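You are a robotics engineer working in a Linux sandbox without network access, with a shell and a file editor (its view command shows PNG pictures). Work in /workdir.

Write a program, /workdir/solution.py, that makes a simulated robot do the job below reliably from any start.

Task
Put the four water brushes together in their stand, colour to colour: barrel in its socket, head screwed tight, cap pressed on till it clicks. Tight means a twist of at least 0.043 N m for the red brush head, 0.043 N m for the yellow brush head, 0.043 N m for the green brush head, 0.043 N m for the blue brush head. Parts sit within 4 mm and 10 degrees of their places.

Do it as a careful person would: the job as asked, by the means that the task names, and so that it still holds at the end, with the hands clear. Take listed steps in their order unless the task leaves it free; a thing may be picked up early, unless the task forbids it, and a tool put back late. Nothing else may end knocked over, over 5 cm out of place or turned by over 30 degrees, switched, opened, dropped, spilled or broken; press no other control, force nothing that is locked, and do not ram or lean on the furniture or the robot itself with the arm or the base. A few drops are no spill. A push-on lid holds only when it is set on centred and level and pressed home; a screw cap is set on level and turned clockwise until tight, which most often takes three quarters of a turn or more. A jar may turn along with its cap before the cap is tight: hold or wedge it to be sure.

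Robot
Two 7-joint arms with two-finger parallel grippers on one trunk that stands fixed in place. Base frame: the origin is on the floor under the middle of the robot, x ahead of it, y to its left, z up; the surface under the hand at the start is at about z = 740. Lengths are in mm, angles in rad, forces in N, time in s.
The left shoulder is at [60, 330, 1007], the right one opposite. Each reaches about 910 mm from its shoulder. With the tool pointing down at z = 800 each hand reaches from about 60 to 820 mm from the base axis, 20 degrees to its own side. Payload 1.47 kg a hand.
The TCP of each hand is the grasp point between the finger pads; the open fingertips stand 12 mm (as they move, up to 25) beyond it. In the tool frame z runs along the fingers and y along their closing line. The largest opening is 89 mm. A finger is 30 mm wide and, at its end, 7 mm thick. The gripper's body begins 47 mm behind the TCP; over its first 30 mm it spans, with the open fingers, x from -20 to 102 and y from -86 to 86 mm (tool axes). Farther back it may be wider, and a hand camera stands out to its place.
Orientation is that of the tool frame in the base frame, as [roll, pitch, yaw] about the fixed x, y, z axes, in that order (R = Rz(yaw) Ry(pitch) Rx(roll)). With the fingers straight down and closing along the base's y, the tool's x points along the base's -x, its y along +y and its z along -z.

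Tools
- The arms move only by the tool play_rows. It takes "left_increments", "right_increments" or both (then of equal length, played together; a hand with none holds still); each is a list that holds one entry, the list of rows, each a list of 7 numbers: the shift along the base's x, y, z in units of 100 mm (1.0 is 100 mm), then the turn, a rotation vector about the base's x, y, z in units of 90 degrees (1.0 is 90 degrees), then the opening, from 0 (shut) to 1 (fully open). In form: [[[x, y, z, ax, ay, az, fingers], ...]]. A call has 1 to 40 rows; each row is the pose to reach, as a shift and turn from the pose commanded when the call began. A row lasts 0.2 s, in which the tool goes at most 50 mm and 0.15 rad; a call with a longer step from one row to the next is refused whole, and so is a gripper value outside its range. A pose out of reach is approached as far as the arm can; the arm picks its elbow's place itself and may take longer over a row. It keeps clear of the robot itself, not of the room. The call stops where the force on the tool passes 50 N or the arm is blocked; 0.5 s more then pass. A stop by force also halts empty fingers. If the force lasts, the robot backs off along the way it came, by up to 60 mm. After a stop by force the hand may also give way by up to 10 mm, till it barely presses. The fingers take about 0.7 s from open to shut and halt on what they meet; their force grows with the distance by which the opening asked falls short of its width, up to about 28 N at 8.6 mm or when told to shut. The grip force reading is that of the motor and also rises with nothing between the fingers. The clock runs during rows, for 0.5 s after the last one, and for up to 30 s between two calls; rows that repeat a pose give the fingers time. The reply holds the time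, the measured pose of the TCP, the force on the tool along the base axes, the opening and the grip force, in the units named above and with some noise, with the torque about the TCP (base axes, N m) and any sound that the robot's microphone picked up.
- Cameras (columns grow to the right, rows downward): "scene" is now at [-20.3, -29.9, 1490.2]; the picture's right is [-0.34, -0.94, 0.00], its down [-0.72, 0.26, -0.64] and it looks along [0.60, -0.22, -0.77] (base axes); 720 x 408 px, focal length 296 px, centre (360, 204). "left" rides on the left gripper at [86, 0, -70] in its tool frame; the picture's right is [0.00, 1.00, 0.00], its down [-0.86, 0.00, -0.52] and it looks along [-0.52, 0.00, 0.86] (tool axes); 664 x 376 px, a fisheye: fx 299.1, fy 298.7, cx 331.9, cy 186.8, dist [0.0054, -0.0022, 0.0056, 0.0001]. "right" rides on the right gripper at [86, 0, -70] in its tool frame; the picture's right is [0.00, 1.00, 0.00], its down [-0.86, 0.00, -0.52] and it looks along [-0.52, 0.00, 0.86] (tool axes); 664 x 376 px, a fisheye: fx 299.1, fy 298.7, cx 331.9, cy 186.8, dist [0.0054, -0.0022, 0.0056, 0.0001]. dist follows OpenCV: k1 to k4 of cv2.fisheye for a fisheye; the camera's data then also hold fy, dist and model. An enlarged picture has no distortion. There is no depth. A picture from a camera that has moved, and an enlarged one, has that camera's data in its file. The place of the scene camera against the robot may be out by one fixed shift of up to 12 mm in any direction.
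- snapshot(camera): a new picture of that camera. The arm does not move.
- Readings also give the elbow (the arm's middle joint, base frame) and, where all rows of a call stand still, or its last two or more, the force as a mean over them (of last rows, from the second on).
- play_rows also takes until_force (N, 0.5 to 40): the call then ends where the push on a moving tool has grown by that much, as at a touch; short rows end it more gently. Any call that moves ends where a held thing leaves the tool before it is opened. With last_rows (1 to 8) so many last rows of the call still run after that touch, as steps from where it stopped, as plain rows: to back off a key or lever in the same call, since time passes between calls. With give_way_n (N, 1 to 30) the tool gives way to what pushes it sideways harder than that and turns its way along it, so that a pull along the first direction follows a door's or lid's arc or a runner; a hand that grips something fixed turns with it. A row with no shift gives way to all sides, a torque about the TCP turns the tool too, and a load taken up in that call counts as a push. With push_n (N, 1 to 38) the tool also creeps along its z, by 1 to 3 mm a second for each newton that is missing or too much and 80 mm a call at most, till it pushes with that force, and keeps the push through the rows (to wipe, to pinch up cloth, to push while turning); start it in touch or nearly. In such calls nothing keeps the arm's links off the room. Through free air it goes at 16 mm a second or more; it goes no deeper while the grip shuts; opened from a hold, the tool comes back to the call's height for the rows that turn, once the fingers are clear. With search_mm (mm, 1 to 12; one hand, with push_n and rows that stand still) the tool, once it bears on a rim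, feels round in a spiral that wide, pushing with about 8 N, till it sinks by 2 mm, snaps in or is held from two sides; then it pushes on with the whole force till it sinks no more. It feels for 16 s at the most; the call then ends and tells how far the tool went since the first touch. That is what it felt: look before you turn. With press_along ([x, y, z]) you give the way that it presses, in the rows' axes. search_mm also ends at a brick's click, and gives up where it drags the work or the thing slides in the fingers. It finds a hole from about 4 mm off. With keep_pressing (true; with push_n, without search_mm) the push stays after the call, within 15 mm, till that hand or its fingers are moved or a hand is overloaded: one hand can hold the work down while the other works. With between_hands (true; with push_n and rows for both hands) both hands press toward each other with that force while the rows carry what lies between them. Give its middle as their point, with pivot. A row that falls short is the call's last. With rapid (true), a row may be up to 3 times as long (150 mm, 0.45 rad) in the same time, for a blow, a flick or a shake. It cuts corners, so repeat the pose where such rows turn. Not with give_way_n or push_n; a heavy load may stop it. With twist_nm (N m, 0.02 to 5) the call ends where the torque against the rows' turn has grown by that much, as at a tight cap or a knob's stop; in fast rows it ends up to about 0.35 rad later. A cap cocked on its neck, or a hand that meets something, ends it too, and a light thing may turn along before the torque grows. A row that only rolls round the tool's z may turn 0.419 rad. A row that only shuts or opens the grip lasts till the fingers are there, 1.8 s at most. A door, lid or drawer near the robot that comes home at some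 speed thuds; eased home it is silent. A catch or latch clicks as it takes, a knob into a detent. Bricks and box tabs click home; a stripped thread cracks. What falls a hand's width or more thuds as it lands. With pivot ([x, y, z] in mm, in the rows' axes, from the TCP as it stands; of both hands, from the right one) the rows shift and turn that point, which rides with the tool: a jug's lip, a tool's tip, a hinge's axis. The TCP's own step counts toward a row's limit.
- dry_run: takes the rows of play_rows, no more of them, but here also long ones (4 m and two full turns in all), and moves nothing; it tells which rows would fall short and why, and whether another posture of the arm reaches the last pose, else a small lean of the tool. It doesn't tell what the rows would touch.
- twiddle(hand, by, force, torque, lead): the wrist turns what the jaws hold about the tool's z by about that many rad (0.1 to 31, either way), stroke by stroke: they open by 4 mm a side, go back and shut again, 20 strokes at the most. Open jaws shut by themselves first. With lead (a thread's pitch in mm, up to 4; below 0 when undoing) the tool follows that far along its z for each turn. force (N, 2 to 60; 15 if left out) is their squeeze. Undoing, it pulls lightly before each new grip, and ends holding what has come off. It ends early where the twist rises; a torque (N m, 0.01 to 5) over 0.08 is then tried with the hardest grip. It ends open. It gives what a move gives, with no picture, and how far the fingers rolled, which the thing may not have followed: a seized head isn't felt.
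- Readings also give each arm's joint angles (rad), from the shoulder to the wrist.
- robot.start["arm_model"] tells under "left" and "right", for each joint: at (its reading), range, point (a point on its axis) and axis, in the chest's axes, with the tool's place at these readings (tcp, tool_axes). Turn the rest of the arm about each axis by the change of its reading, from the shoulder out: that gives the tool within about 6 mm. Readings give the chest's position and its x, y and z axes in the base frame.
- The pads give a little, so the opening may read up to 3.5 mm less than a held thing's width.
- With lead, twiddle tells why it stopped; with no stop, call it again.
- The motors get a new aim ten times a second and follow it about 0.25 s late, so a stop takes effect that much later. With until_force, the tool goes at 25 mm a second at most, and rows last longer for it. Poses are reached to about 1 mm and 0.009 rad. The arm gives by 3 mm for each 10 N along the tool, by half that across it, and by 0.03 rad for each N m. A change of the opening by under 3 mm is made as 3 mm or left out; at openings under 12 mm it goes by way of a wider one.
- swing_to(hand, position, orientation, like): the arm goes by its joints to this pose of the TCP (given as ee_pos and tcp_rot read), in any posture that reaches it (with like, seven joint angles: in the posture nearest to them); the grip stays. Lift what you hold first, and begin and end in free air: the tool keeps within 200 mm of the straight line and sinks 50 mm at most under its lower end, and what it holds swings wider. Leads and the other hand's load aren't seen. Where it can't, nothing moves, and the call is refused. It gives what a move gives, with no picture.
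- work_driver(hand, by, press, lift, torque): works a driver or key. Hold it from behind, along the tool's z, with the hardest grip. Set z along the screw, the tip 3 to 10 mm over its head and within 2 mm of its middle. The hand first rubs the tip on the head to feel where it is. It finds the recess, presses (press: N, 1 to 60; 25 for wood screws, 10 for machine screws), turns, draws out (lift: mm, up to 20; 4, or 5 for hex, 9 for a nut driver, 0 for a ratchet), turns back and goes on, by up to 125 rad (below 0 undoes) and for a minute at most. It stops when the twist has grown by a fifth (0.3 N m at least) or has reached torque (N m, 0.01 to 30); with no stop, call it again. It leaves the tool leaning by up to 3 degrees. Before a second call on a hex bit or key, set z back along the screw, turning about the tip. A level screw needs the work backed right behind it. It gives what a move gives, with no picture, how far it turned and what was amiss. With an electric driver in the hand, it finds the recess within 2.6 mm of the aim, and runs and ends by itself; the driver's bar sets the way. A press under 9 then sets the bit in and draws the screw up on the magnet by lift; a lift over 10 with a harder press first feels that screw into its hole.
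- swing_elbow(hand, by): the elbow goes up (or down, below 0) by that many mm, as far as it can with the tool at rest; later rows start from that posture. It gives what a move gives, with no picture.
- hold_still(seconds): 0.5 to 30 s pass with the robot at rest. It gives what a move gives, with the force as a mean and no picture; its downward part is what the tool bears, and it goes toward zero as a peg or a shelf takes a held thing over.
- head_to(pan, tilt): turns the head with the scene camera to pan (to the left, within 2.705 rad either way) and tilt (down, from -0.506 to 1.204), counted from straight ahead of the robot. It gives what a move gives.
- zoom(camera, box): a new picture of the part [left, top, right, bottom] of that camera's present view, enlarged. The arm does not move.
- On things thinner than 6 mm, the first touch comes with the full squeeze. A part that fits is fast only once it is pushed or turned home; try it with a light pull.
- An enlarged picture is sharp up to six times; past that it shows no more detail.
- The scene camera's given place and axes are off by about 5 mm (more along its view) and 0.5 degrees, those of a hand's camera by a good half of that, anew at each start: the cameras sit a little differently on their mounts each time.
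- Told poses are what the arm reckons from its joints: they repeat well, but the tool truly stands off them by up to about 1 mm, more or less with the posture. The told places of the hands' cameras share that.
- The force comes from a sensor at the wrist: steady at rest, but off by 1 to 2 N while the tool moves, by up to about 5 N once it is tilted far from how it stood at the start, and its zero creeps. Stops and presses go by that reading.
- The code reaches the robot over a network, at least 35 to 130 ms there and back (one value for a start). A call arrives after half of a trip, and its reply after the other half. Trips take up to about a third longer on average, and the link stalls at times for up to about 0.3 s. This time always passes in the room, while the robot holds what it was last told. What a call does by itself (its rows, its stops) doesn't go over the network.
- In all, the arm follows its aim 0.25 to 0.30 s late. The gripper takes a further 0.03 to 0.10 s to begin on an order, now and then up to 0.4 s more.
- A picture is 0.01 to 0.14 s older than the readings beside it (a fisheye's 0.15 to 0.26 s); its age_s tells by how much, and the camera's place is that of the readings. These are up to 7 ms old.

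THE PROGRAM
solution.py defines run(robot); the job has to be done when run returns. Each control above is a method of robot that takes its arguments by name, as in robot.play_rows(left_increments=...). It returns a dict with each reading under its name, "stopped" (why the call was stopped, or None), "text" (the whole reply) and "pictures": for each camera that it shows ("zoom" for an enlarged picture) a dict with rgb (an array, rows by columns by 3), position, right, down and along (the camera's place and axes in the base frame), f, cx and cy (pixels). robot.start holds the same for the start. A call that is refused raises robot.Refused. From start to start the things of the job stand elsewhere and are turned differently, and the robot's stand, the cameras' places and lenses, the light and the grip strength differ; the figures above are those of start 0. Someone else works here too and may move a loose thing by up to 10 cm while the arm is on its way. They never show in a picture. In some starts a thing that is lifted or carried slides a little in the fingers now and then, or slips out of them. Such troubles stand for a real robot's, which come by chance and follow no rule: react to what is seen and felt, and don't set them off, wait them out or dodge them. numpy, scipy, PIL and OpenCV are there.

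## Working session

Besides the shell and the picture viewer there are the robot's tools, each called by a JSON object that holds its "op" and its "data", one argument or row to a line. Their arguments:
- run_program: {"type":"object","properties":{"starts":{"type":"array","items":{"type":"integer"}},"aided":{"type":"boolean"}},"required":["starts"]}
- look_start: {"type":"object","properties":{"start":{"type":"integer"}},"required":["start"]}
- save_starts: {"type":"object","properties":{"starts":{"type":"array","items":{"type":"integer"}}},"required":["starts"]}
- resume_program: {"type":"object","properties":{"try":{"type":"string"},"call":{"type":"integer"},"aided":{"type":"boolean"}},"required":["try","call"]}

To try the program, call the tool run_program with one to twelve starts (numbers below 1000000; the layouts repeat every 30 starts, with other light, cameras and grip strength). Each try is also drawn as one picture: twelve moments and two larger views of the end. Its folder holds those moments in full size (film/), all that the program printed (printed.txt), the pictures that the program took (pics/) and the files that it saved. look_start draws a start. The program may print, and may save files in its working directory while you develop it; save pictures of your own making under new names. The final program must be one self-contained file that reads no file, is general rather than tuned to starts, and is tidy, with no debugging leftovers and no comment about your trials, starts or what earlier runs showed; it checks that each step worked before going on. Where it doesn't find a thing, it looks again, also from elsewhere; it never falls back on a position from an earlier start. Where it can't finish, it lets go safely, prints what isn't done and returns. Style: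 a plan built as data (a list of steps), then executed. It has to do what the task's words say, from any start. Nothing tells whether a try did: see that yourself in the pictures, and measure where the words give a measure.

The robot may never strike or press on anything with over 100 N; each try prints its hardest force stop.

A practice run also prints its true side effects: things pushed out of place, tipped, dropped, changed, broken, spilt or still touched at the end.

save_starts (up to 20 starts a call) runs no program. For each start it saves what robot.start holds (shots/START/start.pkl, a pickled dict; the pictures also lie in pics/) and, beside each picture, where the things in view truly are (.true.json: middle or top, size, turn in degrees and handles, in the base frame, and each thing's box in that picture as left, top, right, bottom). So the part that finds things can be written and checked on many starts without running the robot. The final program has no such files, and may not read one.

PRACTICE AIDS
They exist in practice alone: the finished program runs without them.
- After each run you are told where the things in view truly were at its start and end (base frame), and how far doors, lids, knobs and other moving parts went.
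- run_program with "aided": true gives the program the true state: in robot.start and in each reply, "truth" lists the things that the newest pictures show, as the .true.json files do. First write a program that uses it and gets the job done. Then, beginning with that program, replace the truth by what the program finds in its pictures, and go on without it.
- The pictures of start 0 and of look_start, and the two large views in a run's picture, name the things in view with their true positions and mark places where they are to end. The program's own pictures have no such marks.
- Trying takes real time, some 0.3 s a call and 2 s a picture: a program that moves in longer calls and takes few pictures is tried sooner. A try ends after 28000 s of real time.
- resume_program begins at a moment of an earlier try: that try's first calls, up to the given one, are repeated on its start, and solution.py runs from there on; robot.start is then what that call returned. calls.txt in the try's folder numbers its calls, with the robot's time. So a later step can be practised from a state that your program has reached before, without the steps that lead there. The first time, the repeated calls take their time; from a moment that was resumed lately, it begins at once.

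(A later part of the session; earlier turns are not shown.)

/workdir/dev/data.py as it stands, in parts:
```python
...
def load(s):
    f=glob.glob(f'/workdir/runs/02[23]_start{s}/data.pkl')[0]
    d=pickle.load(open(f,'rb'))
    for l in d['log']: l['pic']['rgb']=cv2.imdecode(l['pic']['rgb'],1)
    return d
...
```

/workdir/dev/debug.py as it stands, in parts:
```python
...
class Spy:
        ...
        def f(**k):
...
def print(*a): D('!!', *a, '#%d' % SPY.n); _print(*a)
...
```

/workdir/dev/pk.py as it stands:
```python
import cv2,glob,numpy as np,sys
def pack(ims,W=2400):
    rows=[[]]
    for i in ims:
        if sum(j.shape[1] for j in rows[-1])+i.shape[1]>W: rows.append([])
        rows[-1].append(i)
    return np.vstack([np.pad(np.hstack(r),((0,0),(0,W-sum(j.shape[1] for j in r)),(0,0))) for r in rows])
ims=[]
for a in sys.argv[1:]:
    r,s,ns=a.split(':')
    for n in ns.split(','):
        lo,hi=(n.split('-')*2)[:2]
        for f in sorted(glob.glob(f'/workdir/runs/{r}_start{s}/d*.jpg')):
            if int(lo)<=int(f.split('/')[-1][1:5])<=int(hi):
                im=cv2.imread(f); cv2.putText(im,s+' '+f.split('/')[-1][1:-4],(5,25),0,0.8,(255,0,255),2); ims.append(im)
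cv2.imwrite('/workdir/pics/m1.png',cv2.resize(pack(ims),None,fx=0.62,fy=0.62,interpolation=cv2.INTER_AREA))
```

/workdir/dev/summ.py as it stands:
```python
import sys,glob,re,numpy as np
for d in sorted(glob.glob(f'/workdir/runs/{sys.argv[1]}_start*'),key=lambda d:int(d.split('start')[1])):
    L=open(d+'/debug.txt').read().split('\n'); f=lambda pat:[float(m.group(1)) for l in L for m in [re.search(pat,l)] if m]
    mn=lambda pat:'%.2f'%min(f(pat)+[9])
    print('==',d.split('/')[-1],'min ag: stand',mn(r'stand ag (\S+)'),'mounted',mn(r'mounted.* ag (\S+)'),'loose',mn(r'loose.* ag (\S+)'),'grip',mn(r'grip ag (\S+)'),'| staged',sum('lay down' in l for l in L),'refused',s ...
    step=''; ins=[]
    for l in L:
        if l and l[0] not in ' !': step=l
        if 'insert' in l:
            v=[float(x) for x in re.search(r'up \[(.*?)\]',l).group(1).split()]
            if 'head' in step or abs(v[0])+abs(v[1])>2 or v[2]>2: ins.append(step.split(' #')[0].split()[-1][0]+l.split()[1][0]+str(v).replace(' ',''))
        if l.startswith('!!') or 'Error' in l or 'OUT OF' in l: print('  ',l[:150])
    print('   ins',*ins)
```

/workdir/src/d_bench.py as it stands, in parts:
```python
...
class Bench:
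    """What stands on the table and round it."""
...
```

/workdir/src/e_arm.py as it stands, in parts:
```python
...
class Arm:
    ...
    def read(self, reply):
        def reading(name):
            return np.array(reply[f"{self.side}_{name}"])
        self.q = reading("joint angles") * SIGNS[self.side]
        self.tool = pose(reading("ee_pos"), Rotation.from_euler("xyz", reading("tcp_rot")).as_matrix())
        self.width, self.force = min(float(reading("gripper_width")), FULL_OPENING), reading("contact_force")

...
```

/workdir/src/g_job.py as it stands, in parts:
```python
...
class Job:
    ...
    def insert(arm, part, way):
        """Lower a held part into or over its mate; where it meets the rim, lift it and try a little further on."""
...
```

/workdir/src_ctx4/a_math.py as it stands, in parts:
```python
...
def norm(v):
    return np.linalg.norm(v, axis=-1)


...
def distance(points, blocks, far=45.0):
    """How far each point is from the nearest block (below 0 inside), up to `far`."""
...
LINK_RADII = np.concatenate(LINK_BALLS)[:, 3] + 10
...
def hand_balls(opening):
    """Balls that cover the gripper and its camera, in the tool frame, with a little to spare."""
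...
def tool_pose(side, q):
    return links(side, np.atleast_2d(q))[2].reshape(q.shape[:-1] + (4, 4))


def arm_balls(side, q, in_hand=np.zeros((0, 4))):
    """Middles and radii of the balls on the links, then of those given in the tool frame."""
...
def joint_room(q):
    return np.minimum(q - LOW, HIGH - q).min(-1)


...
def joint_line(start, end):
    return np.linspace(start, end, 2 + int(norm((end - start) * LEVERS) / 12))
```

{"op": "run_program", "data": {
  "starts": [4,9,1,2,3,5],
  "aided": true
}}

```text
start 4: the program ran to its end; ended at 1345 s after 670 calls; force stops 0; side effects: none; picture: runs/032_start4/film.png
truly, at the start (base frame, mm): brush stand middle [555.0, -167.0, 760.0], turned -90.0 degrees; red brush barrel middle [421.0, -479.0, 764.0], turned -121.0 degrees; yellow brush barrel middle [475.0, -390.0, 764.0], turned -121.0 degrees; green brush barrel middle [395.0, -524.0, 764.0], turned -121.0 degrees; blue brush barrel middle [448.0, -435.0, 764.0], turned -121.0 degrees; red brush head middle [483.0, -154.0, 748.0], turned 149.0 degrees; red brush cap middle [438.0, -254.0, 747.0], turned -115.0 degrees; yellow brush head middle [641.0, -404.0, 751.0], turned -78.0 degrees; yellow brush cap middle [621.0, -54.0, 748.0], turned 66.0 degrees; green brush head middle [678.0, -203.0, 755.0], turned 123.0 degrees; green brush cap middle [622.0, -262.0, 748.0], turned 43.0 degrees; blue brush head middle [470.0, -284.0, 748.0], turned -84.0 degrees; blue brush cap middle [753.0, -119.0, 748.0], turned 86.0 degrees; barrel board middle [434.0, -456.0, 748.0], turned -121.0 degrees; peg board middle [685.0, -297.0, 749.0], turned -90.0 degrees; stamp frame middle [555.0, 173.0, 774.0], turned -90.0 degrees
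truly, at the end (base frame, mm): brush stand middle [555.0, -167.0, 760.0], turned -90.0 degrees; red brush barrel middle [561.0, -83.0, 799.0], turned -94.0 degrees; yellow brush barrel middle [561.0, -139.0, 799.0], turned -93.0 degrees; green brush barrel middle [561.0, -195.0, 799.0], turned -91.0 degrees; blue brush barrel middle [561.0, -251.0, 799.0], turned -93.0 degrees; red brush head middle [561.0, -83.0, 868.0], turned -52.0 degrees; red brush cap middle [561.0, -83.0, 881.0], turned 150.0 degrees; yellow brush head middle [561.0, -139.0, 868.0], turned -88.0 degrees; yellow brush cap middle [561.0, -139.0, 881.0], turned 178.0 degrees; green brush head middle [561.0, -195.0, 868.0], turned 156.0 degrees; green brush cap middle [561.0, -195.0, 881.0], turned 150.0 degrees; blue brush head middle [561.0, -251.0, 868.0], turned -99.0 degrees; blue brush cap middle [561.0, -251.0, 881.0], turned -95.0 degrees; barrel board middle [434.0, -456.0, 748.0], turned -121.0 degrees; red letter peg middle [507.0, 453.0, 762.0], turned -90.0 degrees; letter rack middle [540.0, 453.0, 749.0], turned -90.0 degrees
set on the blue head: the fingers missed the blue head
set on the green cap: the green cap sits badly in the fingers
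All four brushes are assembled.

start 9: the program ran to its end; ended at 1589 s after 849 calls; force stops 0; side effects: none; picture: runs/032_start9/film.png
truly, at the start (base frame, mm): brush stand middle [546.0, 44.0, 760.0], turned -102.0 degrees; red brush barrel middle [500.0, -331.0, 764.0], turned -79.0 degrees; yellow brush barrel middle [480.0, -229.0, 764.0], turned -79.0 degrees; green brush barrel middle [510.0, -382.0, 764.0], turned -79.0 degrees; blue brush barrel middle [490.0, -280.0, 764.0], turned -79.0 degrees; red brush head middle [652.0, 79.0, 748.0], turned 122.0 degrees; red brush cap middle [755.0, -402.0, 748.0], turned -84.0 degrees; yellow brush head middle [759.0, -184.0, 755.0], turned -171.0 degrees; yellow brush cap middle [695.0, -241.0, 753.0], turned 124.0 degrees; green brush head middle [697.0, -193.0, 752.0], turned -155.0 degrees; green brush cap middle [545.0, -126.0, 747.0], turned -91.0 degrees; blue brush head middle [646.0, 1.0, 748.0], turned 30.0 degrees; blue brush cap middle [507.0, -121.0, 747.0], turned -21.0 degrees; stamp frame middle [605.0, 323.0, 774.0], turned -90.0 degrees; barrel board middle [494.0, -305.0, 748.0], turned -79.0 degrees; thumb nut middle [730.0, 303.0, 756.0], turned 90.0 degrees
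truly, at the end (base frame, mm): brush stand middle [546.0, 44.0, 760.0], turned -102.0 degrees; red brush barrel middle [568.0, 125.0, 799.0], turned -104.0 degrees; yellow brush barrel middle [557.0, 70.0, 799.0], turned -105.0 degrees; green brush barrel middle [546.0, 16.0, 799.0], turned -104.0 degrees; blue brush barrel middle [534.0, -39.0, 799.0], turned -103.0 degrees; red brush head middle [568.0, 125.0, 868.0], turned 119.0 degrees; red brush cap middle [568.0, 125.0, 881.0], turned 137.0 degrees; yellow brush head middle [557.0, 70.0, 868.0], turned 162.0 degrees; yellow brush cap middle [557.0, 70.0, 881.0], turned -142.0 degrees; green brush head middle [546.0, 16.0, 868.0], turned -154.0 degrees; green brush cap middle [546.0, 16.0, 881.0], turned 175.0 degrees; blue brush head middle [534.0, -39.0, 868.0], turned -166.0 degrees; blue brush cap middle [534.0, -39.0, 881.0], turned -3.0 degrees; barrel board middle [494.0, -305.0, 748.0], turned -79.0 degrees
set on the green head: the green head would not go on
set on the blue head: the blue head has shifted in the fingers
set on the blue cap: the blue cap is not where it was
All four brushes are assembled.

start 1: the program ran to its end; ended at 1278 s after 683 calls; force stops 0; side effects: none; picture: runs/032_start1/film.png
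truly, at the start (base frame, mm): brush stand middle [477.0, -134.0, 760.0], turned -1.0 degrees; red brush barrel middle [547.0, -413.0, 764.0], turned -90.0 degrees; yellow brush barrel middle [547.0, -309.0, 764.0], turned -90.0 degrees; green brush barrel middle [547.0, -465.0, 764.0], turned -90.0 degrees; blue brush barrel middle [547.0, -361.0, 764.0], turned -90.0 degrees; red brush head middle [555.0, -237.0, 748.0], turned -116.0 degrees; red brush cap middle [562.0, -521.0, 748.0], turned -173.0 degrees; yellow brush head middle [720.0, -349.0, 755.0], turned -3.0 degrees; yellow brush cap middle [678.0, -202.0, 756.0], turned -55.0 degrees; green brush head middle [678.0, 22.0, 748.0], turned -41.0 degrees; green brush cap middle [623.0, -213.0, 752.0], turned -173.0 degrees; blue brush head middle [424.0, -244.0, 748.0], turned 92.0 degrees; blue brush cap middle [441.0, -372.0, 748.0], turned -162.0 degrees; stamp frame middle [555.0, 223.0, 774.0], turned -90.0 degrees; barrel board middle [545.0, -387.0, 748.0], turned -90.0 degrees; thumb nut middle [680.0, 202.0, 756.0], turned 90.0 degrees
truly, at the end (base frame, mm): brush stand middle [477.0, -134.0, 760.0], turned -1.0 degrees; red brush barrel middle [393.0, -127.0, 799.0], turned -3.0 degrees; yellow brush barrel middle [449.0, -127.0, 799.0], turned -4.0 degrees; green brush barrel middle [505.0, -128.0, 799.0], turned -3.0 degrees; blue brush barrel middle [561.0, -129.0, 799.0], turned -1.0 degrees; red brush head middle [393.0, -127.0, 868.0], turned 126.0 degrees; red brush cap middle [393.0, -127.0, 881.0], turned 58.0 degrees; yellow brush head middle [449.0, -127.0, 868.0], turned -82.0 degrees; yellow brush cap middle [449.0, -127.0, 881.0], turned 79.0 degrees; green brush head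 middle [505.0, -128.0, 868.0], turned -53.0 degrees; green brush cap middle [505.0, -128.0, 881.0], turned 113.0 degrees; blue brush head middle [561.0, -129.0, 868.0], turned 94.0 degrees; blue brush cap middle [561.0, -129.0, 881.0], turned -34.0 degrees; red letter peg middle [507.0, 503.0, 762.0], turned -90.0 degrees; barrel board middle [545.0, -387.0, 748.0], turned -90.0 degrees; stamp frame middle [555.0, 223.0, 774.0], turned -90.0 degrees
set on the yellow head: the fingers met something above the yellow head
set on the blue head: the blue head is not to be seen in its place
All four brushes are assembled.

start 2: the program ran to its end; ended at 1465 s after 759 calls; force stops 0; side effects: none; picture: runs/032_start2/film.png
truly, at the start (base frame, mm): brush stand middle [441.0, -99.0, 760.0], turned -24.0 degrees; red brush barrel middle [477.0, -350.0, 764.0], turned -101.0 degrees; yellow brush barrel middle [496.0, -247.0, 764.0], turned -101.0 degrees; green brush barrel middle [467.0, -401.0, 764.0], turned -101.0 degrees; blue brush barrel middle [487.0, -298.0, 764.0], turned -101.0 degrees; red brush head middle [686.0, -62.0, 746.0], turned -63.0 degrees; red brush cap middle [680.0, -158.0, 756.0], turned -50.0 degrees; yellow brush head middle [632.0, -261.0, 746.0], turned -118.0 degrees; yellow brush cap middle [496.0, -547.0, 748.0], turned -104.0 degrees; green brush head middle [613.0, -149.0, 748.0], turned -108.0 degrees; green brush cap middle [757.0, -468.0, 752.0], turned 47.0 degrees; blue brush head middle [633.0, 52.0, 748.0], turned 34.0 degrees; blue brush cap middle [765.0, -398.0, 747.0], turned -180.0 degrees; barrel board middle [480.0, -324.0, 748.0], turned -101.0 degrees; stamp frame middle [555.0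, 223.0, 774.0], turned -90.0 degrees; thumb nut middle [680.0, 202.0, 756.0], turned 90.0 degrees
truly, at the end (base frame, mm): brush stand middle [441.0, -99.0, 760.0], turned -24.0 degrees; red brush barrel middle [367.0, -59.0, 799.0], turned 153.0 degrees; yellow brush barrel middle [418.0, -82.0, 799.0], turned 155.0 degrees; green brush barrel middle [469.0, -106.0, 799.0], turned -25.0 degrees; blue brush barrel middle [520.0, -129.0, 799.0], turned -28.0 degrees; red brush head middle [367.0, -59.0, 868.0], turned -65.0 degrees; red brush cap middle [367.0, -59.0, 881.0], turned 117.0 degrees; yellow brush head middle [418.0, -82.0, 868.0], turned 165.0 degrees; yellow brush cap middle [418.0, -82.0, 881.0], turned -128.0 degrees; green brush head middle [469.0, -106.0, 868.0], turned -92.0 degrees; green brush cap middle [469.0, -106.0, 881.0], turned 32.0 degrees; blue brush head middle [520.0, -129.0, 868.0], turned -4.0 degrees; blue brush cap middle [765.0, -398.0, 747.0], turned -180.0 degrees; barrel board middle [480.0, -324.0, 748.0], turned -101.0 degrees; red letter peg middle [507.0, 503.0, 762.0], turned -90.0 degrees; stamp frame middle [555.0, 223.0, 774.0], turned -90.0 degrees
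set on the blue head: the fingers missed the blue head
set on the blue cap: there is no room to take the blue cap
set on the blue cap: there is no room to take the blue cap
set on the blue cap: there is no room to take the blue cap
set on the blue cap: the fingers met something above the blue cap
set on the blue cap: there is no room to take the blue cap
set on the blue cap: there is no room to take the blue cap
Not done: set on the blue cap; press the blue cap home

start 3: the program ran to its end; ended at 1369 s after 689 calls; force stops 0; side effects: none; picture: runs/032_start3/film.png
truly, at the start (base frame, mm): brush stand middle [544.0, -25.0, 760.0], turned 10.0 degrees; red brush barrel middle [597.0, -413.0, 764.0], turned -90.0 degrees; yellow brush barrel middle [597.0, -309.0, 764.0], turned -90.0 degrees; green brush barrel middle [597.0, -465.0, 764.0], turned -90.0 degrees; blue brush barrel middle [597.0, -361.0, 764.0], turned -90.0 degrees; red brush head middle [475.0, -128.0, 748.0], turned 124.0 degrees; red brush cap middle [561.0, -547.0, 748.0], turned 31.0 degrees; yellow brush head middle [540.0, -191.0, 746.0], turned -153.0 degrees; yellow brush cap middle [657.0, -208.0, 747.0], turned -88.0 degrees; green brush head middle [736.0, 24.0, 748.0], turned -63.0 degrees; green brush cap middle [798.0, -289.0, 748.0], turned 155.0 degrees; blue brush head middle [719.0, -507.0, 748.0], turned -124.0 degrees; blue brush cap middle [683.0, -273.0, 747.0], turned 162.0 degrees; barrel board middle [595.0, -387.0, 748.0], turned -90.0 degrees; stamp frame middle [605.0, 223.0, 774.0], turned -90.0 degrees
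truly, at the end (base frame, mm): brush stand middle [544.0, -25.0, 760.0], turned 10.0 degrees; red brush barrel middle [460.0, -33.0, 799.0], turned 10.0 degrees; yellow brush barrel middle [515.0, -24.0, 799.0], turned -173.0 degrees; green brush barrel middle [570.0, -14.0, 799.0], turned 7.0 degrees; blue brush barrel middle [625.0, -4.0, 799.0], turned 7.0 degrees; red brush head middle [460.0, -33.0, 868.0], turned 82.0 degrees; red brush cap middle [460.0, -33.0, 881.0], turned -159.0 degrees; yellow brush head middle [515.0, -24.0, 868.0], turned -40.0 degrees; yellow brush cap middle [515.0, -24.0, 881.0], turned 101.0 degrees; green brush head middle [570.0, -14.0, 868.0], turned -81.0 degrees; green brush cap middle [570.0, -14.0, 881.0], turned -50.0 degrees; blue brush head middle [625.0, -4.0, 868.0], turned 81.0 degrees; blue brush cap middle [625.0, -4.0, 881.0], turned -74.0 degrees
set on the red cap: the red cap slipped out of the fingers
All four brushes are assembled.

start 5: the program ran to its end; ended at 1615 s after 891 calls; force stops 0; side effects: none; picture: runs/032_start5/film.png
truly, at the start (base frame, mm): brush stand middle [471.0, -31.0, 760.0], turned 124.0 degrees; red brush barrel middle [558.0, -345.0, 764.0], turned -89.0 degrees; yellow brush barrel middle [557.0, -241.0, 764.0], turned -89.0 degrees; green brush barrel middle [559.0, -397.0, 764.0], turned -89.0 degrees; blue brush barrel middle [557.0, -293.0, 764.0], turned -89.0 degrees; red brush head middle [729.0, 41.0, 748.0], turned 176.0 degrees; red brush cap middle [503.0, -463.0, 747.0], turned -168.0 degrees; yellow brush head middle [603.0, -140.0, 748.0], turned -56.0 degrees; yellow brush cap middle [666.0, -442.0, 748.0], turned -67.0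 degrees; green brush head middle [707.0, -224.0, 758.0], turned -17.0 degrees; green brush cap middle [579.0, -503.0, 747.0], turned 24.0 degrees; blue brush head middle [420.0, -226.0, 748.0], turned -130.0 degrees; blue brush cap middle [695.0, -391.0, 756.0], turned -97.0 degrees; barrel board middle [556.0, -319.0, 748.0], turned -89.0 degrees; peg board middle [685.0, -198.0, 749.0], turned -90.0 degrees; stamp frame middle [555.0, 273.0, 774.0], turned -90.0 degrees
truly, at the end (base frame, mm): brush stand middle [471.0, -31.0, 760.0], turned 124.0 degrees; red brush barrel middle [513.0, -104.0, 799.0], turned -59.0 degrees; yellow brush barrel middle [557.0, -175.0, 750.0], turned -148.0 degrees; green brush barrel middle [450.0, -12.0, 799.0], turned 122.0 degrees; blue brush barrel middle [419.0, 35.0, 799.0], turned -59.0 degrees; red brush head middle [513.0, -104.0, 868.0], turned 50.0 degrees; red brush cap middle [513.0, -104.0, 881.0], turned -71.0 degrees; yellow brush head middle [603.0, -140.0, 748.0], turned -56.0 degrees; yellow brush cap middle [666.0, -442.0, 748.0], turned -67.0 degrees; green brush head middle [450.0, -12.0, 868.0], turned 147.0 degrees; green brush cap middle [450.0, -12.0, 881.0], turned -87.0 degrees; blue brush head middle [419.0, 35.0, 868.0], turned 152.0 degrees; blue brush cap middle [419.0, 35.0, 881.0], turned 137.0 degrees; stamp frame middle [555.0, 273.0, 774.0], turned -90.0 degrees; barrel board middle [558.0, -319.0, 748.0], turned -90.0 degrees
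stand the red barrel: no free way for the right arm
stand the yellow barrel: there is no room to take the yellow barrel
stand the yellow barrel: the fingers missed the yellow barrel
stand the yellow barrel: there is no room to take the yellow barrel
stand the yellow barrel: the yellow barrel is not where it was
stand the yellow barrel: the yellow barrel is not where it was
stand the yellow barrel: the yellow barrel is not where it was
stand the blue barrel: no free way for the right arm
set on the green head: the fingers met something above the green head
set on the red cap: no free way for the right arm
Not done: stand the yellow barrel; set on the yellow head; screw the yellow head tight; set on the yellow cap; press the yellow cap home
```

```bash
cd /workdir && python3 dev/summ.py 032 | cut -c1-260; sed -n '/^stand the yellow barrel/,/^stand the green/p' runs/032_start5/debug.txt | grep -v "REFUSED\|missing" | cut -c1-150
```

```text
== 032_start1 min ag: stand 0.41 mounted 0.00 loose 0.83 grip 0.22 | staged 1 refused 0 tw [18.84, 18.84, 18.85, 18.84] ['end calls 683 pics 150 wall 696.82 cpu 74.49']
   !! set on the yellow head: the fingers met something above the yellow head #210
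   !! set on the blue head: the blue head is not to be seen in its place #445
   !! All four brushes are assembled. #683
   ins hr[-0.2,-0.5,0.9] hr[-2.6,0.2,2.2] hr[-1.7,0.3,0.2] hl[3.4,-0.8,5.1] hl[0.1,-0.6,2.2]
== 032_start2 min ag: stand 0.46 mounted 0.70 loose 0.77 grip 0.25 | staged 3 refused 0 tw [18.89, 18.78, 18.89, 18.89] ['end calls 759 pics 182 wall 817.47 cpu 128.88']
   !! set on the blue head: the fingers missed the blue head #383
   !! set on the blue cap: there is no room to take the blue cap #609
   !! set on the blue cap: there is no room to take the blue cap #637
   !! set on the blue cap: there is no room to take the blue cap #660
   !! set on the blue cap: the fingers met something above the blue cap #692
   !! set on the blue cap: there is no room to take the blue cap #714
   !! set on the blue cap: there is no room to take the blue cap #737
   !! Not done: set on the blue cap; press the blue cap home #759
   ins br[-0.0,-0.1,3.9] br[-0.1,0.3,15.1] hr[0.5,-0.4,1.1] hr[0.2,0.2,0.8] hr[-1.1,-0.3,0.6] hl[0.0,-0.5,2.0]
== 032_start3 min ag: stand 0.58 mounted 0.49 loose 0.62 grip 0.29 | staged 5 refused 5 tw [18.8, 18.73, 18.9, 18.92] ['end calls 684 pics 142 wall 739.98 cpu 77.67']
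   !! set on the red cap: the red cap slipped out of the fingers #459
   !! All four brushes are assembled. #684
   ins bl[-2.3,0.1,14.2] hl[0.3,0.6,0.9] hr[0.2,0.0,1.0] hr[-0.2,0.1,3.4] hl[0.1,0.0,2.3]
== 032_start4 min ag: stand 0.41 mounted 0.49 loose 0.73 grip 0.31 | staged 3 refused 2 tw [18.78, 18.9, 18.78, 18.9] ['end calls 668 pics 150 wall 769.17 cpu 118.06']
   !! set on the blue head: the fingers missed the blue head #377
   !! set on the green cap: the green cap sits badly in the fingers #562
   !! All four brushes are assembled. #668
   ins hr[-1.3,0.3,0.5] hr[-0.0,-0.2,1.1] hr[-0.2,0.5,2.3] hr[-1.6,-0.3,0.5]
== 032_start5 min ag: stand 0.58 mounted 0.40 loose 0.16 grip 0.35 | staged 5 refused 66 tw [18.89, 18.78, 18.89] ['end calls 825 pics 200 wall 960.75 cpu 252.46']
   !! stand the red barrel: no free way for the right arm #42
   !! stand the yellow barrel: there is no room to take the yellow barrel #115
   !! stand the yellow barrel: the fingers missed the yellow barrel #150
   !! stand the yellow barrel: there is no room to take the yellow barrel #182
   !! stand the yellow barrel: the yellow barrel is not where it was #212
   !! stand the yellow barrel: the yellow barrel is not where it was #252
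   !! stand the yellow barrel: the yellow barrel is not where it was #281
   !! stand the blue barrel: no free way for the right arm #371
   !! set on the green head: the fingers met something above the green head #498
   !! set on the red cap: no free way for the right arm #675
   !! Not done: stand the yellow barrel; set on the yellow head; screw the yellow head tight; set on the yellow cap; press the yellow cap home #825
   ins hl[0.6,-0.2,0.6] hr[-3.4,-0.6,1.0] hr[1.8,-0.3,2.7]
== 032_start9 min ag: stand 0.42 mounted 0.45 loose 0.00 grip 0.05 | staged 3 refused 1 tw [18.85, 18.85, 18.85, 18.73] ['end calls 848 pics 165 wall 822.00 cpu 96.88']
   !! set on the green head: the green head would not go on #425
   !! set on the blue head: the blue head has shifted in the fingers #548
   !! set on the blue cap: the blue cap is not where it was #782
   !! All four brushes are assembled. #848
   ins br[-0.2,-1.0,6.6] br[-4.9,2.4,24.3] hl[-0.3,0.1,0.9] hr[0.7,-0.2,1.3] hr[5.8,-0.4,8.0] hl[-0.0,0.5,0.7] hl[1.7,1.0,1.3] cl[-1.1,0.9,5.6]
stand the yellow barrel #108 t 196.70
  pick yellow barrel right (0, 0, 0, -45, 0) m4.5 cost 5.4  cpu 0.83
  loose yellow barrel ag 0.88 moved [-0.5 -1.4 -3.2] err [-0.  -1.3 -2.4] tilt 90/90
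  pick yellow barrel None cpu 1.56
!! stand the yellow barrel: there is no room to take the yellow barrel #115
 survey #116
  pick yellow barrel right (25, 1, 0, -45, 0) m4.5 cost 6.3 cpu 1.20
  loose yellow barrel ag 0.91 moved [ 0.7 -2.5  1.4] err [ 0.3 -0.7  2.1] tilt 90/90
  pick yellow barrel right (25, 1, 0, -45, 0) m4.5 cost 5.6 cpu 0.37
!! stand the yellow barrel: the fingers missed the yellow barrel #150
 survey #151
  pick yellow barrel right (25, 0, 0, 0, 0) m4.5 cost 0.6  cpu 0.45
  loose yellow barrel ag 0.51 moved [-2.4 -1.1 -6.6] err [-1.5 -1.2 -8.9] tilt 90/90
  pick yellow barrel None cpu 1.80
!! stand the yellow barrel: there is no room to take the yellow barrel #182
 survey #183
  pick yellow barrel right (25, 0, 0, 0, 0) m4.5 cost 2.1  cpu 0.56
  loose yellow barrel ag 0.16 moved [0. 0. 0.] err [1.2 0.  5. ] tilt 90/90
!! stand the yellow barrel: the yellow barrel is not where it was #212
 survey #213
  pick yellow barrel right (25, 0, 0, 0, 0) m4.5 cost 1.5  cpu 0.49
  loose yellow barrel ag 0.52 moved [-2.   0.5 -5.4] err [-1.4 -0.9 -7.9] tilt 90/90
  pick yellow barrel right (25, 0, 0, 45, 0) m0.7 cost 11.7  cpu 0.97
  loose yellow barrel ag 0.37 moved [0. 0. 0.] err [-1.4 -0.9 -7.9] tilt 90/90
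!! stand the yellow barrel: the yellow barrel is not where it was #252
 survey #253
  pick yellow barrel right (0, 0, 0, 0, 0) m2 cost 3.3  cpu 0.39
  loose yellow barrel ag 0.23 moved [0. 0. 0.] err [ 0.9 -0.9 -1.2] tilt 90/90
!! stand the yellow barrel: the yellow barrel is not where it was #281
stand the green barrel #281 t 510.00
```

```bash
cd /workdir && sed -n '/^stand the red barrel/,/^stand the yellow/p' runs/032_start5/debug.txt | grep -v "missing" | uniq -c | cut -c1-150; python3 dev/pk.py 032:5:110-290
```

```text
      1 stand the red barrel #25 t 28.10
      1   pick red barrel right (25, 0, 0, 0, 0) m4.5 cost 0.3  cpu 0.47
      1   loose red barrel ag 0.84 moved [ 0.2 -2.8 -0.3] err [ 0.  -1.8  0.1] tilt 90/90
      1   pick red barrel right (25, 0, 0, 0, 0) m4.5 cost 0.3  cpu 0.47
      1   lay down red barrel #38
     14    REFUSED swing_to it found no way there; nothing moved
      1 !! stand the red barrel: no free way for the right arm #42
      1   lay down red barrel #42
     13    REFUSED swing_to it found no way there; nothing moved
      1  survey #50
      1   pick red barrel right (45, 0, 0, 0, 0) m4.5 cost 9.8  cpu 0.59
      1   loose red barrel ag 0.93 moved [-1.2 -2.1 -0.2] err [ 0.7 -1.5  0. ] tilt 90/90
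      1   pick red barrel right (45, 0, 0, 0, 2) m4.5 cost 10.7  cpu 0.50
      3    REFUSED swing_to it found no way there; nothing moved
      1   stand ag 0.84 seen 0.75 moved [-0.6 -4.5 -0.2] err [ 0.2 -4.5]
      1   grip ag 0.82 0.89 base moved [0.8 0.1 0.5] turn [ 0.1 -0.7  0. ] err [-0.9 -0.1 -0.5] tilt 1/0
      1   stand ag 0.99 seen 0.58 moved [ 0.1  3.7 -0.7] err [ 0.3 -0.8]
      1   grip ag 0.73 0.78 base moved [ 0.4  0.1 -0.2] turn [ 0.1 -0.4  0. ] err [-0.7 -0.1 -2. ] tilt 0/1
      1   stand ag 0.78 seen 0.53 moved [-0.1 -0.  -0.7] err [ 0.3 -0.9]
      1   insert right angle 180 cost 1.92 back/side/up [0.4 0.6 0.9] F [-0.4  0.  -0.4] w 20.10
      1   mounted red barrel ag 0.94 seen 0.59 moved [-0.1 -0.  -2.5] z 745.54 err [ 0.2 -0.9 -2. ] tilt 0/0
      1 stand the yellow barrel #108 t 196.70
```

View /workdir/pics/m1.png

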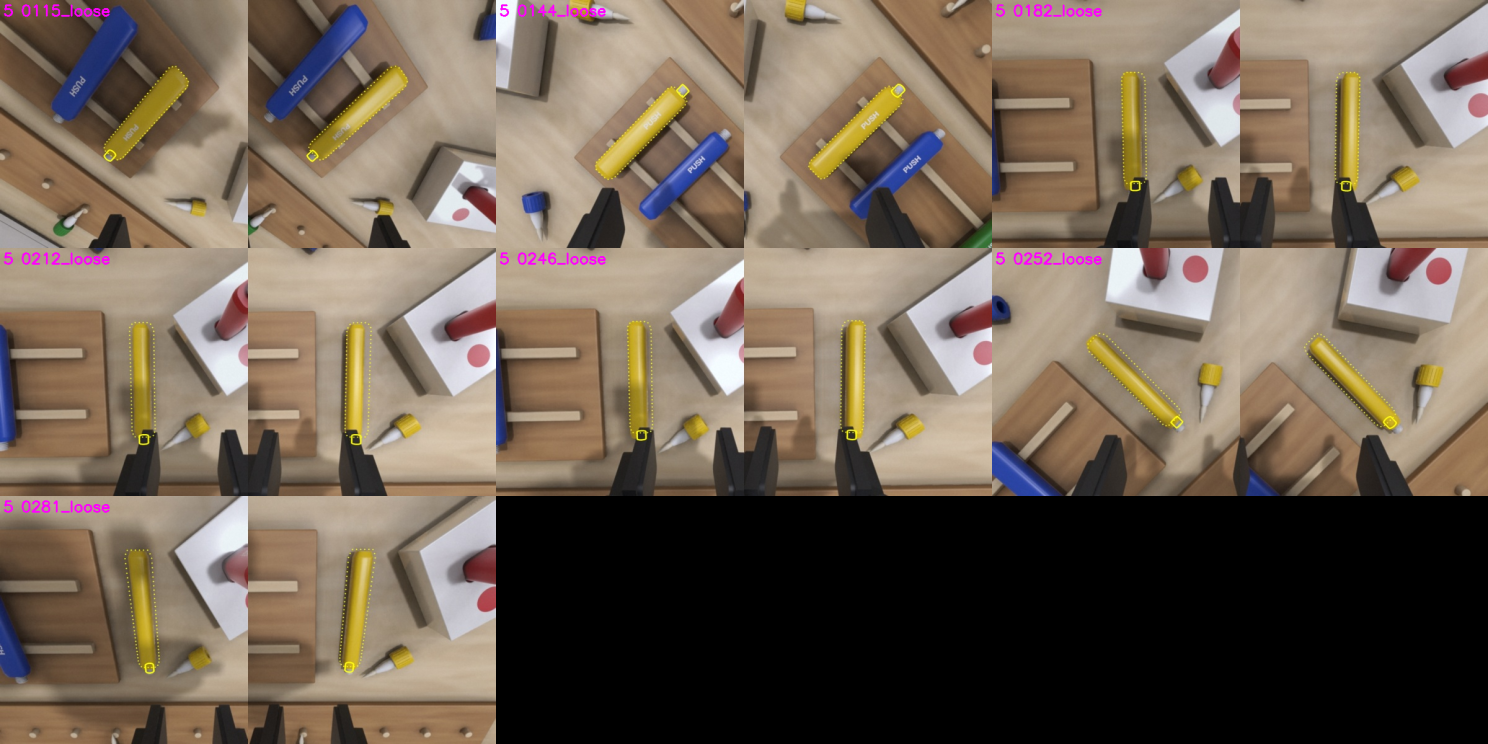

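```bash
cd /workdir && cat > dev/t_sw.py <<'EOF'
import sys,glob,pickle; sys.path.insert(0,'/workdir')
exec(''.join(open(f).read() for f in sorted(glob.glob('/workdir/src/*.py'))))
np.set_printoptions(precision=2, suppress=True, linewidth=220)
S=[s for r in sys.argv[1:] for f in sorted(glob.glob(f'/workdir/runs/{r}_start*/data.pkl')) for s in pickle.load(open(f,'rb'))[0]]
def feats(side,qs,goal):
    q=qs[side=='right']; line=joint_line(q,goal); T=tool_pose(side,line)[:,:3,3]
    hb=hand_balls(40); hb=hb[hb[:,3]>15]; M,R=arm_balls(side,line,hb); n=len(LINK_RADII)
    own=(norm(M[:,n:,None]-M[:,None,:n-5])-R[n:,None]-(R[:n-5]-10)).min()
    b=Bench(-900); tr=(distance(M[:,4:],b.trunk,300)-R[4:]).min()
    o='left' if side=='right' else 'right'; Mo,Ro=arm_balls(o,qs[o=='right'][None],hb)
    ot=(norm(M[:,:,None]-Mo[0])-R[:,None]-Ro).min()
    return dict(own=own,trunk=tr,other=ot,dev=norm(T-np.linspace(T[0],T[-1],len(T))).max(),sink=min(T[0,2],T[-1,2])-T[:,2].min(),dq=np.abs(goal-q).max(),room=joint_room(goal),q6=goal[5])
if __name__=='__main__':
    ok=[feats(s[0],s[2],s[3]) for s in S if s[1]]
    for k in ok[0]: print(k,np.percentile([f[k] for f in ok],[0,1,5,50,95,100]))
    print(len(ok),'off like',np.percentile([np.abs(s[4]-s[3]).max() for s in S if s[1]],[50,90,99,100]))
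    seen=[]
    for s in S:
        if not s[1]:
            key=np.r_[s[2][s[0]=='right'],s[3]]
            if any(norm(key-k)<0.3 for k in seen): continue
            seen.append(key); print(s[0][0],int(s[5]),key[:7],key[7:],' '.join(f'{k} {v:.0f}' if abs(v)>4 else f'{k} {v:.2f}' for k,v in feats(s[0],s[2],s[3]).items() if k!='q6'))
EOF
OMP_NUM_THREADS=1 python3 dev/t_sw.py 032
```

```text
own [11.58 57.81 58.08 58.32 63.12 66.54]
trunk [ 11.    19.74  39.   175.   230.   236.  ]
other [ 22.93  54.98 110.33 294.71 373.05 508.86]
dev [  0.24   0.87   2.57  24.09  90.26 129.95]
sink [ 0.    0.    0.    0.    7.85 26.27]
dq [0.22 0.27 0.42 1.05 1.81 1.9 ]
room [0.19 0.32 0.43 0.86 1.3  1.37]
q6 [-1.47 -1.12 -0.54  0.99  1.8   2.63]
875 off like [0.02 0.07 0.13 0.27]
r 1 [ 1.24  0.5  -0.75  1.84  1.69  0.52  0.4 ] [ 1.62  0.14 -0.37  2.35  2.49 -0.62 -1.35] own 59 trunk 73 other 145 dev 57 sink 0.00 dq 1.75 room 0.57
r 1 [ 1.24  0.5  -0.75  1.84  1.69  0.52  0.4 ] [ 1.06  0.13  0.23  2.37  2.36 -0.66 -1.23] own 59 trunk 67 other 150 dev 60 sink 4 dq 1.63 room 0.69
r 1 [ 1.24  0.5  -0.75  1.84  1.69  0.52  0.4 ] [ 0.75  0.15  0.55  2.38  2.3  -0.69 -1.16] own 59 trunk 65 other 150 dev 66 sink 10 dq 1.56 room 0.76
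r 1 [ 1.24  0.5  -0.75  1.84  1.69  0.52  0.4 ] [ 0.37  0.19  0.64  1.92  2.09 -0.51 -0.63] own 59 trunk 122 other 204 dev 41 sink 11 dq 1.39 room 0.96
r 1 [-1.69 -0.18  1.7   2.46  0.04  0.43 -0.4 ] [-1.11  0.38  1.49  2.5   0.43  0.96 -2.23] own 58 trunk 167 other 332 dev 31 sink 17 dq 1.83 room 0.66
r 1 [ 0.51  1.33 -1.57  1.61  0.98  2.08  2.5 ] [ 0.87  0.61 -0.84  2.06  0.32  2.91  1.65] own 5 trunk 177 other 358 dev 74 sink 0.00 dq 0.85 room 0.20
r 1 [ 1.1   0.38  0.23  2.58  1.45 -0.93 -0.26] [ 1.52 -0.26 -0.46  2.43  0.19  0.19 -0.93] own 64 trunk 89 other 121 dev 79 sink 0.00 dq 1.26 room 0.73
r 1 [-1.79 -0.54  2.04  2.    1.54  0.64  0.66] [-1.38 -0.13  2.19  2.39  2.05 -0.19 -0.74] own 58 trunk 110 other 276 dev 34 sink 0.00 dq 1.40 room 0.77
r 1 [-1.79 -0.54  2.04  2.    1.54  0.64  0.66] [-0.78  0.13  1.88  2.58  2.15 -0.62 -1.23] own 58 trunk 108 other 238 dev 75 sink 0.00 dq 1.89 room 0.58
r 1 [-1.79 -0.54  2.04  2.    1.54  0.64  0.66] [-0.52  0.65  1.72  2.65  1.75 -1.07 -0.91] own 58 trunk 111 other 237 dev 97 sink 0.00 dq 1.71 room 0.50
r 1 [-1.79 -0.54  2.04  2.    1.54  0.64  0.66] [-0.84 -0.24  1.59  2.35  2.26 -0.13 -0.96] own 58 trunk 97 other 273 dev 58 sink 0.00 dq 1.62 room 0.80
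r 1 [-1.79 -0.54  2.04  2.    1.54  0.64  0.66] [-0.48 -0.19  1.26  2.37  2.14 -0.16 -0.83] own 58 trunk 95 other 277 dev 76 sink 0.00 dq 1.49 room 0.79
r 1 [-1.07 -0.48  1.58  2.31 -1.3  -0.07 -1.55] [-0.69 -0.44  1.34  2.48 -2.78 -0.44 -2.74] own 58 trunk 80 other 268 dev 50 sink 0.31 dq 1.48 room 0.27
r 1 [-1.12 -0.24  1.87  2.44  0.35 -0.3  -1.38] [-1.17 -0.04  2.14  2.52  1.7  -0.48 -1.36] own 61 trunk 135 other 244 dev 33 sink 0.00 dq 1.35 room 0.64
r 1 [-1.12 -0.24  1.87  2.44  0.35 -0.3  -1.38] [-0.78  0.13  1.88  2.58  2.15 -0.62 -1.23] own 61 trunk 124 other 238 dev 68 sink 0.00 dq 1.80 room 0.58
r 1 [-1.12 -0.24  1.87  2.44  0.35 -0.3  -1.38] [-0.52  0.65  1.72  2.65  1.75 -1.07 -0.91] own 61 trunk 126 other 237 dev 93 sink 0.00 dq 1.40 room 0.50
r 1 [-1.12 -0.24  1.87  2.44  0.35 -0.3  -1.38] [-0.64 -0.15  1.54  2.49  1.89 -0.42 -1.58] own 60 trunk 131 other 244 dev 45 sink 0.00 dq 1.53 room 0.67
r 1 [-1.12 -0.24  1.87  2.44  0.35 -0.3  -1.38] [-0.27 -0.1   1.21  2.51  1.77 -0.45 -1.45] own 61 trunk 133 other 244 dev 48 sink 0.00 dq 1.42 room 0.65
r 1 [-1.12 -0.24  1.87  2.44  0.35 -0.3  -1.38] [-0.91 -0.33  1.62  2.46 -1.16 -0.37 -2.03] own 58 trunk 110 other 222 dev 41 sink 0.00 dq 1.51 room 0.70
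r 1 [-1.12 -0.24  1.87  2.44  0.35 -0.3  -1.38] [-1.27  0.07  2.23  2.57  2.24 -0.53 -1.42] own 61 trunk 135 other 244 dev 67 sink 0.00 dq 1.89 room 0.59
r 1 [-1.12 -0.24  1.87  2.44  0.35 -0.3  -1.38] [-0.73  0.38  1.78  2.64  1.9  -0.79 -1.1 ] own 61 trunk 135 other 244 dev 76 sink 0.00 dq 1.54 room 0.52
r 1 [-1.06 -0.41  1.67  2.49 -0.45 -0.41 -0.05] [-0.96 -0.65  1.37  2.57 -1.57 -0.56  1.84] own 58 trunk 49 other 234 dev 25 sink 0.00 dq 1.89 room 0.59
r 1 [-1.06 -0.41  1.67  2.49 -0.45 -0.41 -0.05] [-1.21 -0.07  2.06  2.54  1.42 -0.5  -1.  ] own 62 trunk 97 other 234 dev 65 sink 0.00 dq 1.87 room 0.61
r 1 [-1.06 -0.41  1.67  2.49 -0.45 -0.41 -0.05] [-0.98 -0.02  1.85  2.56  1.34 -0.54 -0.91] own 62 trunk 97 other 234 dev 69 sink 0.00 dq 1.78 room 0.60
r 1 [-1.06 -0.41  1.67  2.49 -0.45 -0.41 -0.05] [-0.74  0.44  1.71  2.61  1.01 -0.95 -0.69] own 62 trunk 97 other 225 dev 98 sink 0.00 dq 1.46 room 0.55
r 1 [-1.06 -0.41  1.67  2.49 -0.45 -0.41 -0.05] [-0.84  0.13  1.75  2.59  1.17 -0.67 -0.78] own 62 trunk 97 other 231 dev 75 sink 0.00 dq 1.62 room 0.57
r 1 [-0.76 -0.29  1.47  2.52  0.93 -0.41 -0.81] [-0.43 -0.11  1.29  2.51  2.59 -0.44 -1.79] own 59 trunk 119 other 246 dev 56 sink 0.00 dq 1.66 room 0.46
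r 1 [-0.4  -0.72  1.27  2.75 -2.65 -0.13 -2.65] [-0.59 -0.72  1.24  2.6  -1.49  0.31 -0.96] own 58 trunk 19 other 234 dev 39 sink 0.00 dq 1.69 room 0.56
r 1 [-0.4  -0.72  1.27  2.75 -2.65 -0.13 -2.65] [ 0.34 -0.27  0.38  2.57 -1.75  0.3  -1.18] own 58 trunk 21 other 234 dev 64 sink 0.00 dq 1.47 room 0.59
r 1 [-1.64 -0.62  1.73  1.97  1.58  0.7   0.64] [-0.78  0.13  1.87  2.58  2.16 -0.62 -1.23] own 58 trunk 88 other 238 dev 68 sink 0.00 dq 1.86 room 0.57
r 1 [-1.42 -0.57  1.76  1.99  1.69  0.2   0.08] [-1.21  0.04  2.27  2.56  2.28 -0.55 -1.35] own 61 trunk 71 other 232 dev 44 sink 0.00 dq 1.43 room 0.60
r 1 [-1.42 -0.57  1.76  1.99  1.69  0.2   0.08] [-0.78  0.13  1.87  2.58  2.16 -0.62 -1.23] own 61 trunk 71 other 238 dev 36 sink 0.00 dq 1.31 room 0.57
r 1 [-1.42 -0.57  1.76  1.99  1.69  0.2   0.08] [-0.52  0.64  1.71  2.65  1.76 -1.06 -0.91] own 61 trunk 71 other 236 dev 39 sink 0.00 dq 1.26 room 0.50
r 1 [-1.42 -0.57  1.76  1.99  1.69  0.2   0.08] [-0.44 -0.11  1.41  2.51  2.57 -0.47 -1.67] own 60 trunk 71 other 221 dev 55 sink 0.00 dq 1.75 room 0.48
r 1 [-1.42 -0.57  1.76  1.99  1.69  0.2   0.08] [ 0.04 -0.04  0.98  2.54  2.4  -0.51 -1.48] own 61 trunk 71 other 226 dev 79 sink 0.00 dq 1.56 room 0.62
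r 1 [-0.87 -0.42  1.28  2.21  1.78  0.04  0.03] [ 0.68 -0.17 -0.02  2.54  1.97 -0.21 -0.72] own 61 trunk 99 other 342 dev 49 sink 0.00 dq 1.55 room 0.62
r 1 [-0.87 -0.42  1.28  2.21  1.78  0.04  0.03] [-1.21  0.04  2.27  2.56  2.28 -0.55 -1.35] own 61 trunk 99 other 232 dev 65 sink 0.00 dq 1.38 room 0.60
r 1 [-0.87 -0.42  1.28  2.21  1.78  0.04  0.03] [-0.78  0.13  1.87  2.58  2.16 -0.62 -1.23] own 61 trunk 99 other 238 dev 52 sink 0.00 dq 1.26 room 0.57
r 1 [ 0.09  0.12  0.7   2.54  0.47 -0.9   0.08] [-0.08  0.96  1.66  1.76  2.11 -1.49  1.1 ] own 48 trunk 192 other 169 dev 74 sink 14 dq 1.64 room 0.17
r 1 [ 0.04  0.55  0.11  1.9   2.23 -0.9  -0.95] [ 0.21  0.34 -0.05  1.84  1.28  0.16  0.16] own 60 trunk 231 other 366 dev 73 sink 0.00 dq 1.11 room 1.32
r 1 [ 0.04  0.55  0.11  1.9   2.23 -0.9  -0.95] [ 0.48  0.36 -0.34  1.84  1.32  0.17  0.14] own 61 trunk 211 other 366 dev 73 sink 0.00 dq 1.08 room 1.32
r 1 [ 0.04  0.55  0.11  1.9   2.23 -0.9  -0.95] [ 0.72  0.81 -0.62  1.65  1.54  0.26 -0.14] own 63 trunk 205 other 360 dev 73 sink 14 dq 1.17 room 1.23
r 1 [ 0.32  0.25  0.42  1.54  2.39 -0.88 -0.49] [ 0.75  0.76 -0.76  1.6   1.91  0.59  0.09] own 61 trunk 202 other 251 dev 66 sink 0.00 dq 1.46 room 1.14
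r 1 [ 0.32  0.25  0.42  1.54  2.39 -0.88 -0.49] [ 1.07  0.59 -1.03  1.66  1.36  0.89  0.49] own 59 trunk 148 other 251 dev 110 sink 0.00 dq 1.77 room 1.24
r 1 [ 0.64  0.34  0.22  1.68  2.08 -0.41 -0.1 ] [ 1.11  0.32 -0.82  1.73  1.    0.84  0.77] own 58 trunk 156 other 215 dev 79 sink 0.00 dq 1.24 room 1.31
r 1 [ 0.64  0.38  0.26  1.93  1.81 -0.32 -0.09] [ 0.48  0.19 -0.08  1.82  0.72  0.81  0.92] own 58 trunk 188 other 233 dev 77 sink 0.00 dq 1.13 room 1.34
r 1 [ 0.64  0.38  0.26  1.93  1.81 -0.32 -0.09] [ 0.86  0.22 -0.49  1.82  0.8   0.82  0.86] own 58 trunk 178 other 233 dev 72 sink 0.00 dq 1.13 room 1.34
r 1 [ 0.64  0.38  0.26  1.93  1.81 -0.32 -0.09] [ 0.96  0.7  -0.76  1.81  1.51  0.76  0.33] own 60 trunk 158 other 233 dev 39 sink 2.29 dq 1.08 room 1.35
r 1 [ 0.64  0.38  0.26  1.93  1.81 -0.32 -0.09] [ 1.17  0.63 -1.08  1.78  1.19  1.07  0.61] own 58 trunk 132 other 233 dev 64 sink 23 dq 1.38 room 1.36
r 1 [ 0.64  0.38  0.26  1.93  1.81 -0.32 -0.09] [ 1.33  0.31 -1.29  1.76  0.52  1.39  1.16] own 58 trunk 149 other 233 dev 129 sink 0.00 dq 1.71 room 1.34
r 1 [-0.17  0.07  1.38  2.75  1.74 -0.65 -0.66] [-0.34 -0.46  1.18  2.92  2.16 -0.37 -0.73] own 67 trunk 83 other 224 dev 13 sink 0.00 dq 0.53 room 0.24
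r 1 [ 0.1  -0.09  0.88  2.72  1.24 -0.65 -0.43] [0.22 0.15 0.22 1.95 0.56 0.77 0.63] own 58 trunk 139 other 261 dev 73 sink 4 dq 1.42 room 1.21
r 1 [ 0.1  -0.09  0.88  2.72  1.24 -0.65 -0.43] [ 0.43  0.16 -0.03  1.95  0.63  0.78  0.58] own 59 trunk 139 other 261 dev 69 sink 6 dq 1.43 room 1.21
r 1 [ 0.1  -0.09  0.88  2.72  1.24 -0.65 -0.43] [-1.32 -0.6   1.37  1.89  1.07  1.06  0.33] own 60 trunk 65 other 261 dev 63 sink 0.00 dq 1.71 room 1.27
r 1 [ 0.1  -0.09  0.88  2.72  1.24 -0.65 -0.43] [ 0.72  0.25 -0.41  1.93  0.76  0.84  0.5 ] own 59 trunk 139 other 261 dev 66 sink 18 dq 1.49 room 1.23
r 1 [ 0.1  -0.09  0.88  2.72  1.24 -0.65 -0.43] [-1.   -0.7   1.12  2.2   1.25  1.1   0.08] own 61 trunk 41 other 261 dev 36 sink 0.00 dq 1.75 room 0.96
r 1 [ 0.1  -0.09  0.88  2.72  1.24 -0.65 -0.43] [-0.01  0.15  0.47  1.95  0.5   0.76  0.67] own 58 trunk 139 other 261 dev 77 sink 3.98 dq 1.41 room 1.21
r 0 [ 0.98  0.07 -0.97  2.12 -0.41  0.55  0.86] [ 1.5   1.11 -2.2   2.4  -2.04 -1.14  2.55] own 58 trunk 53 other 234 dev 120 sink 22 dq 1.69 room 0.51
```

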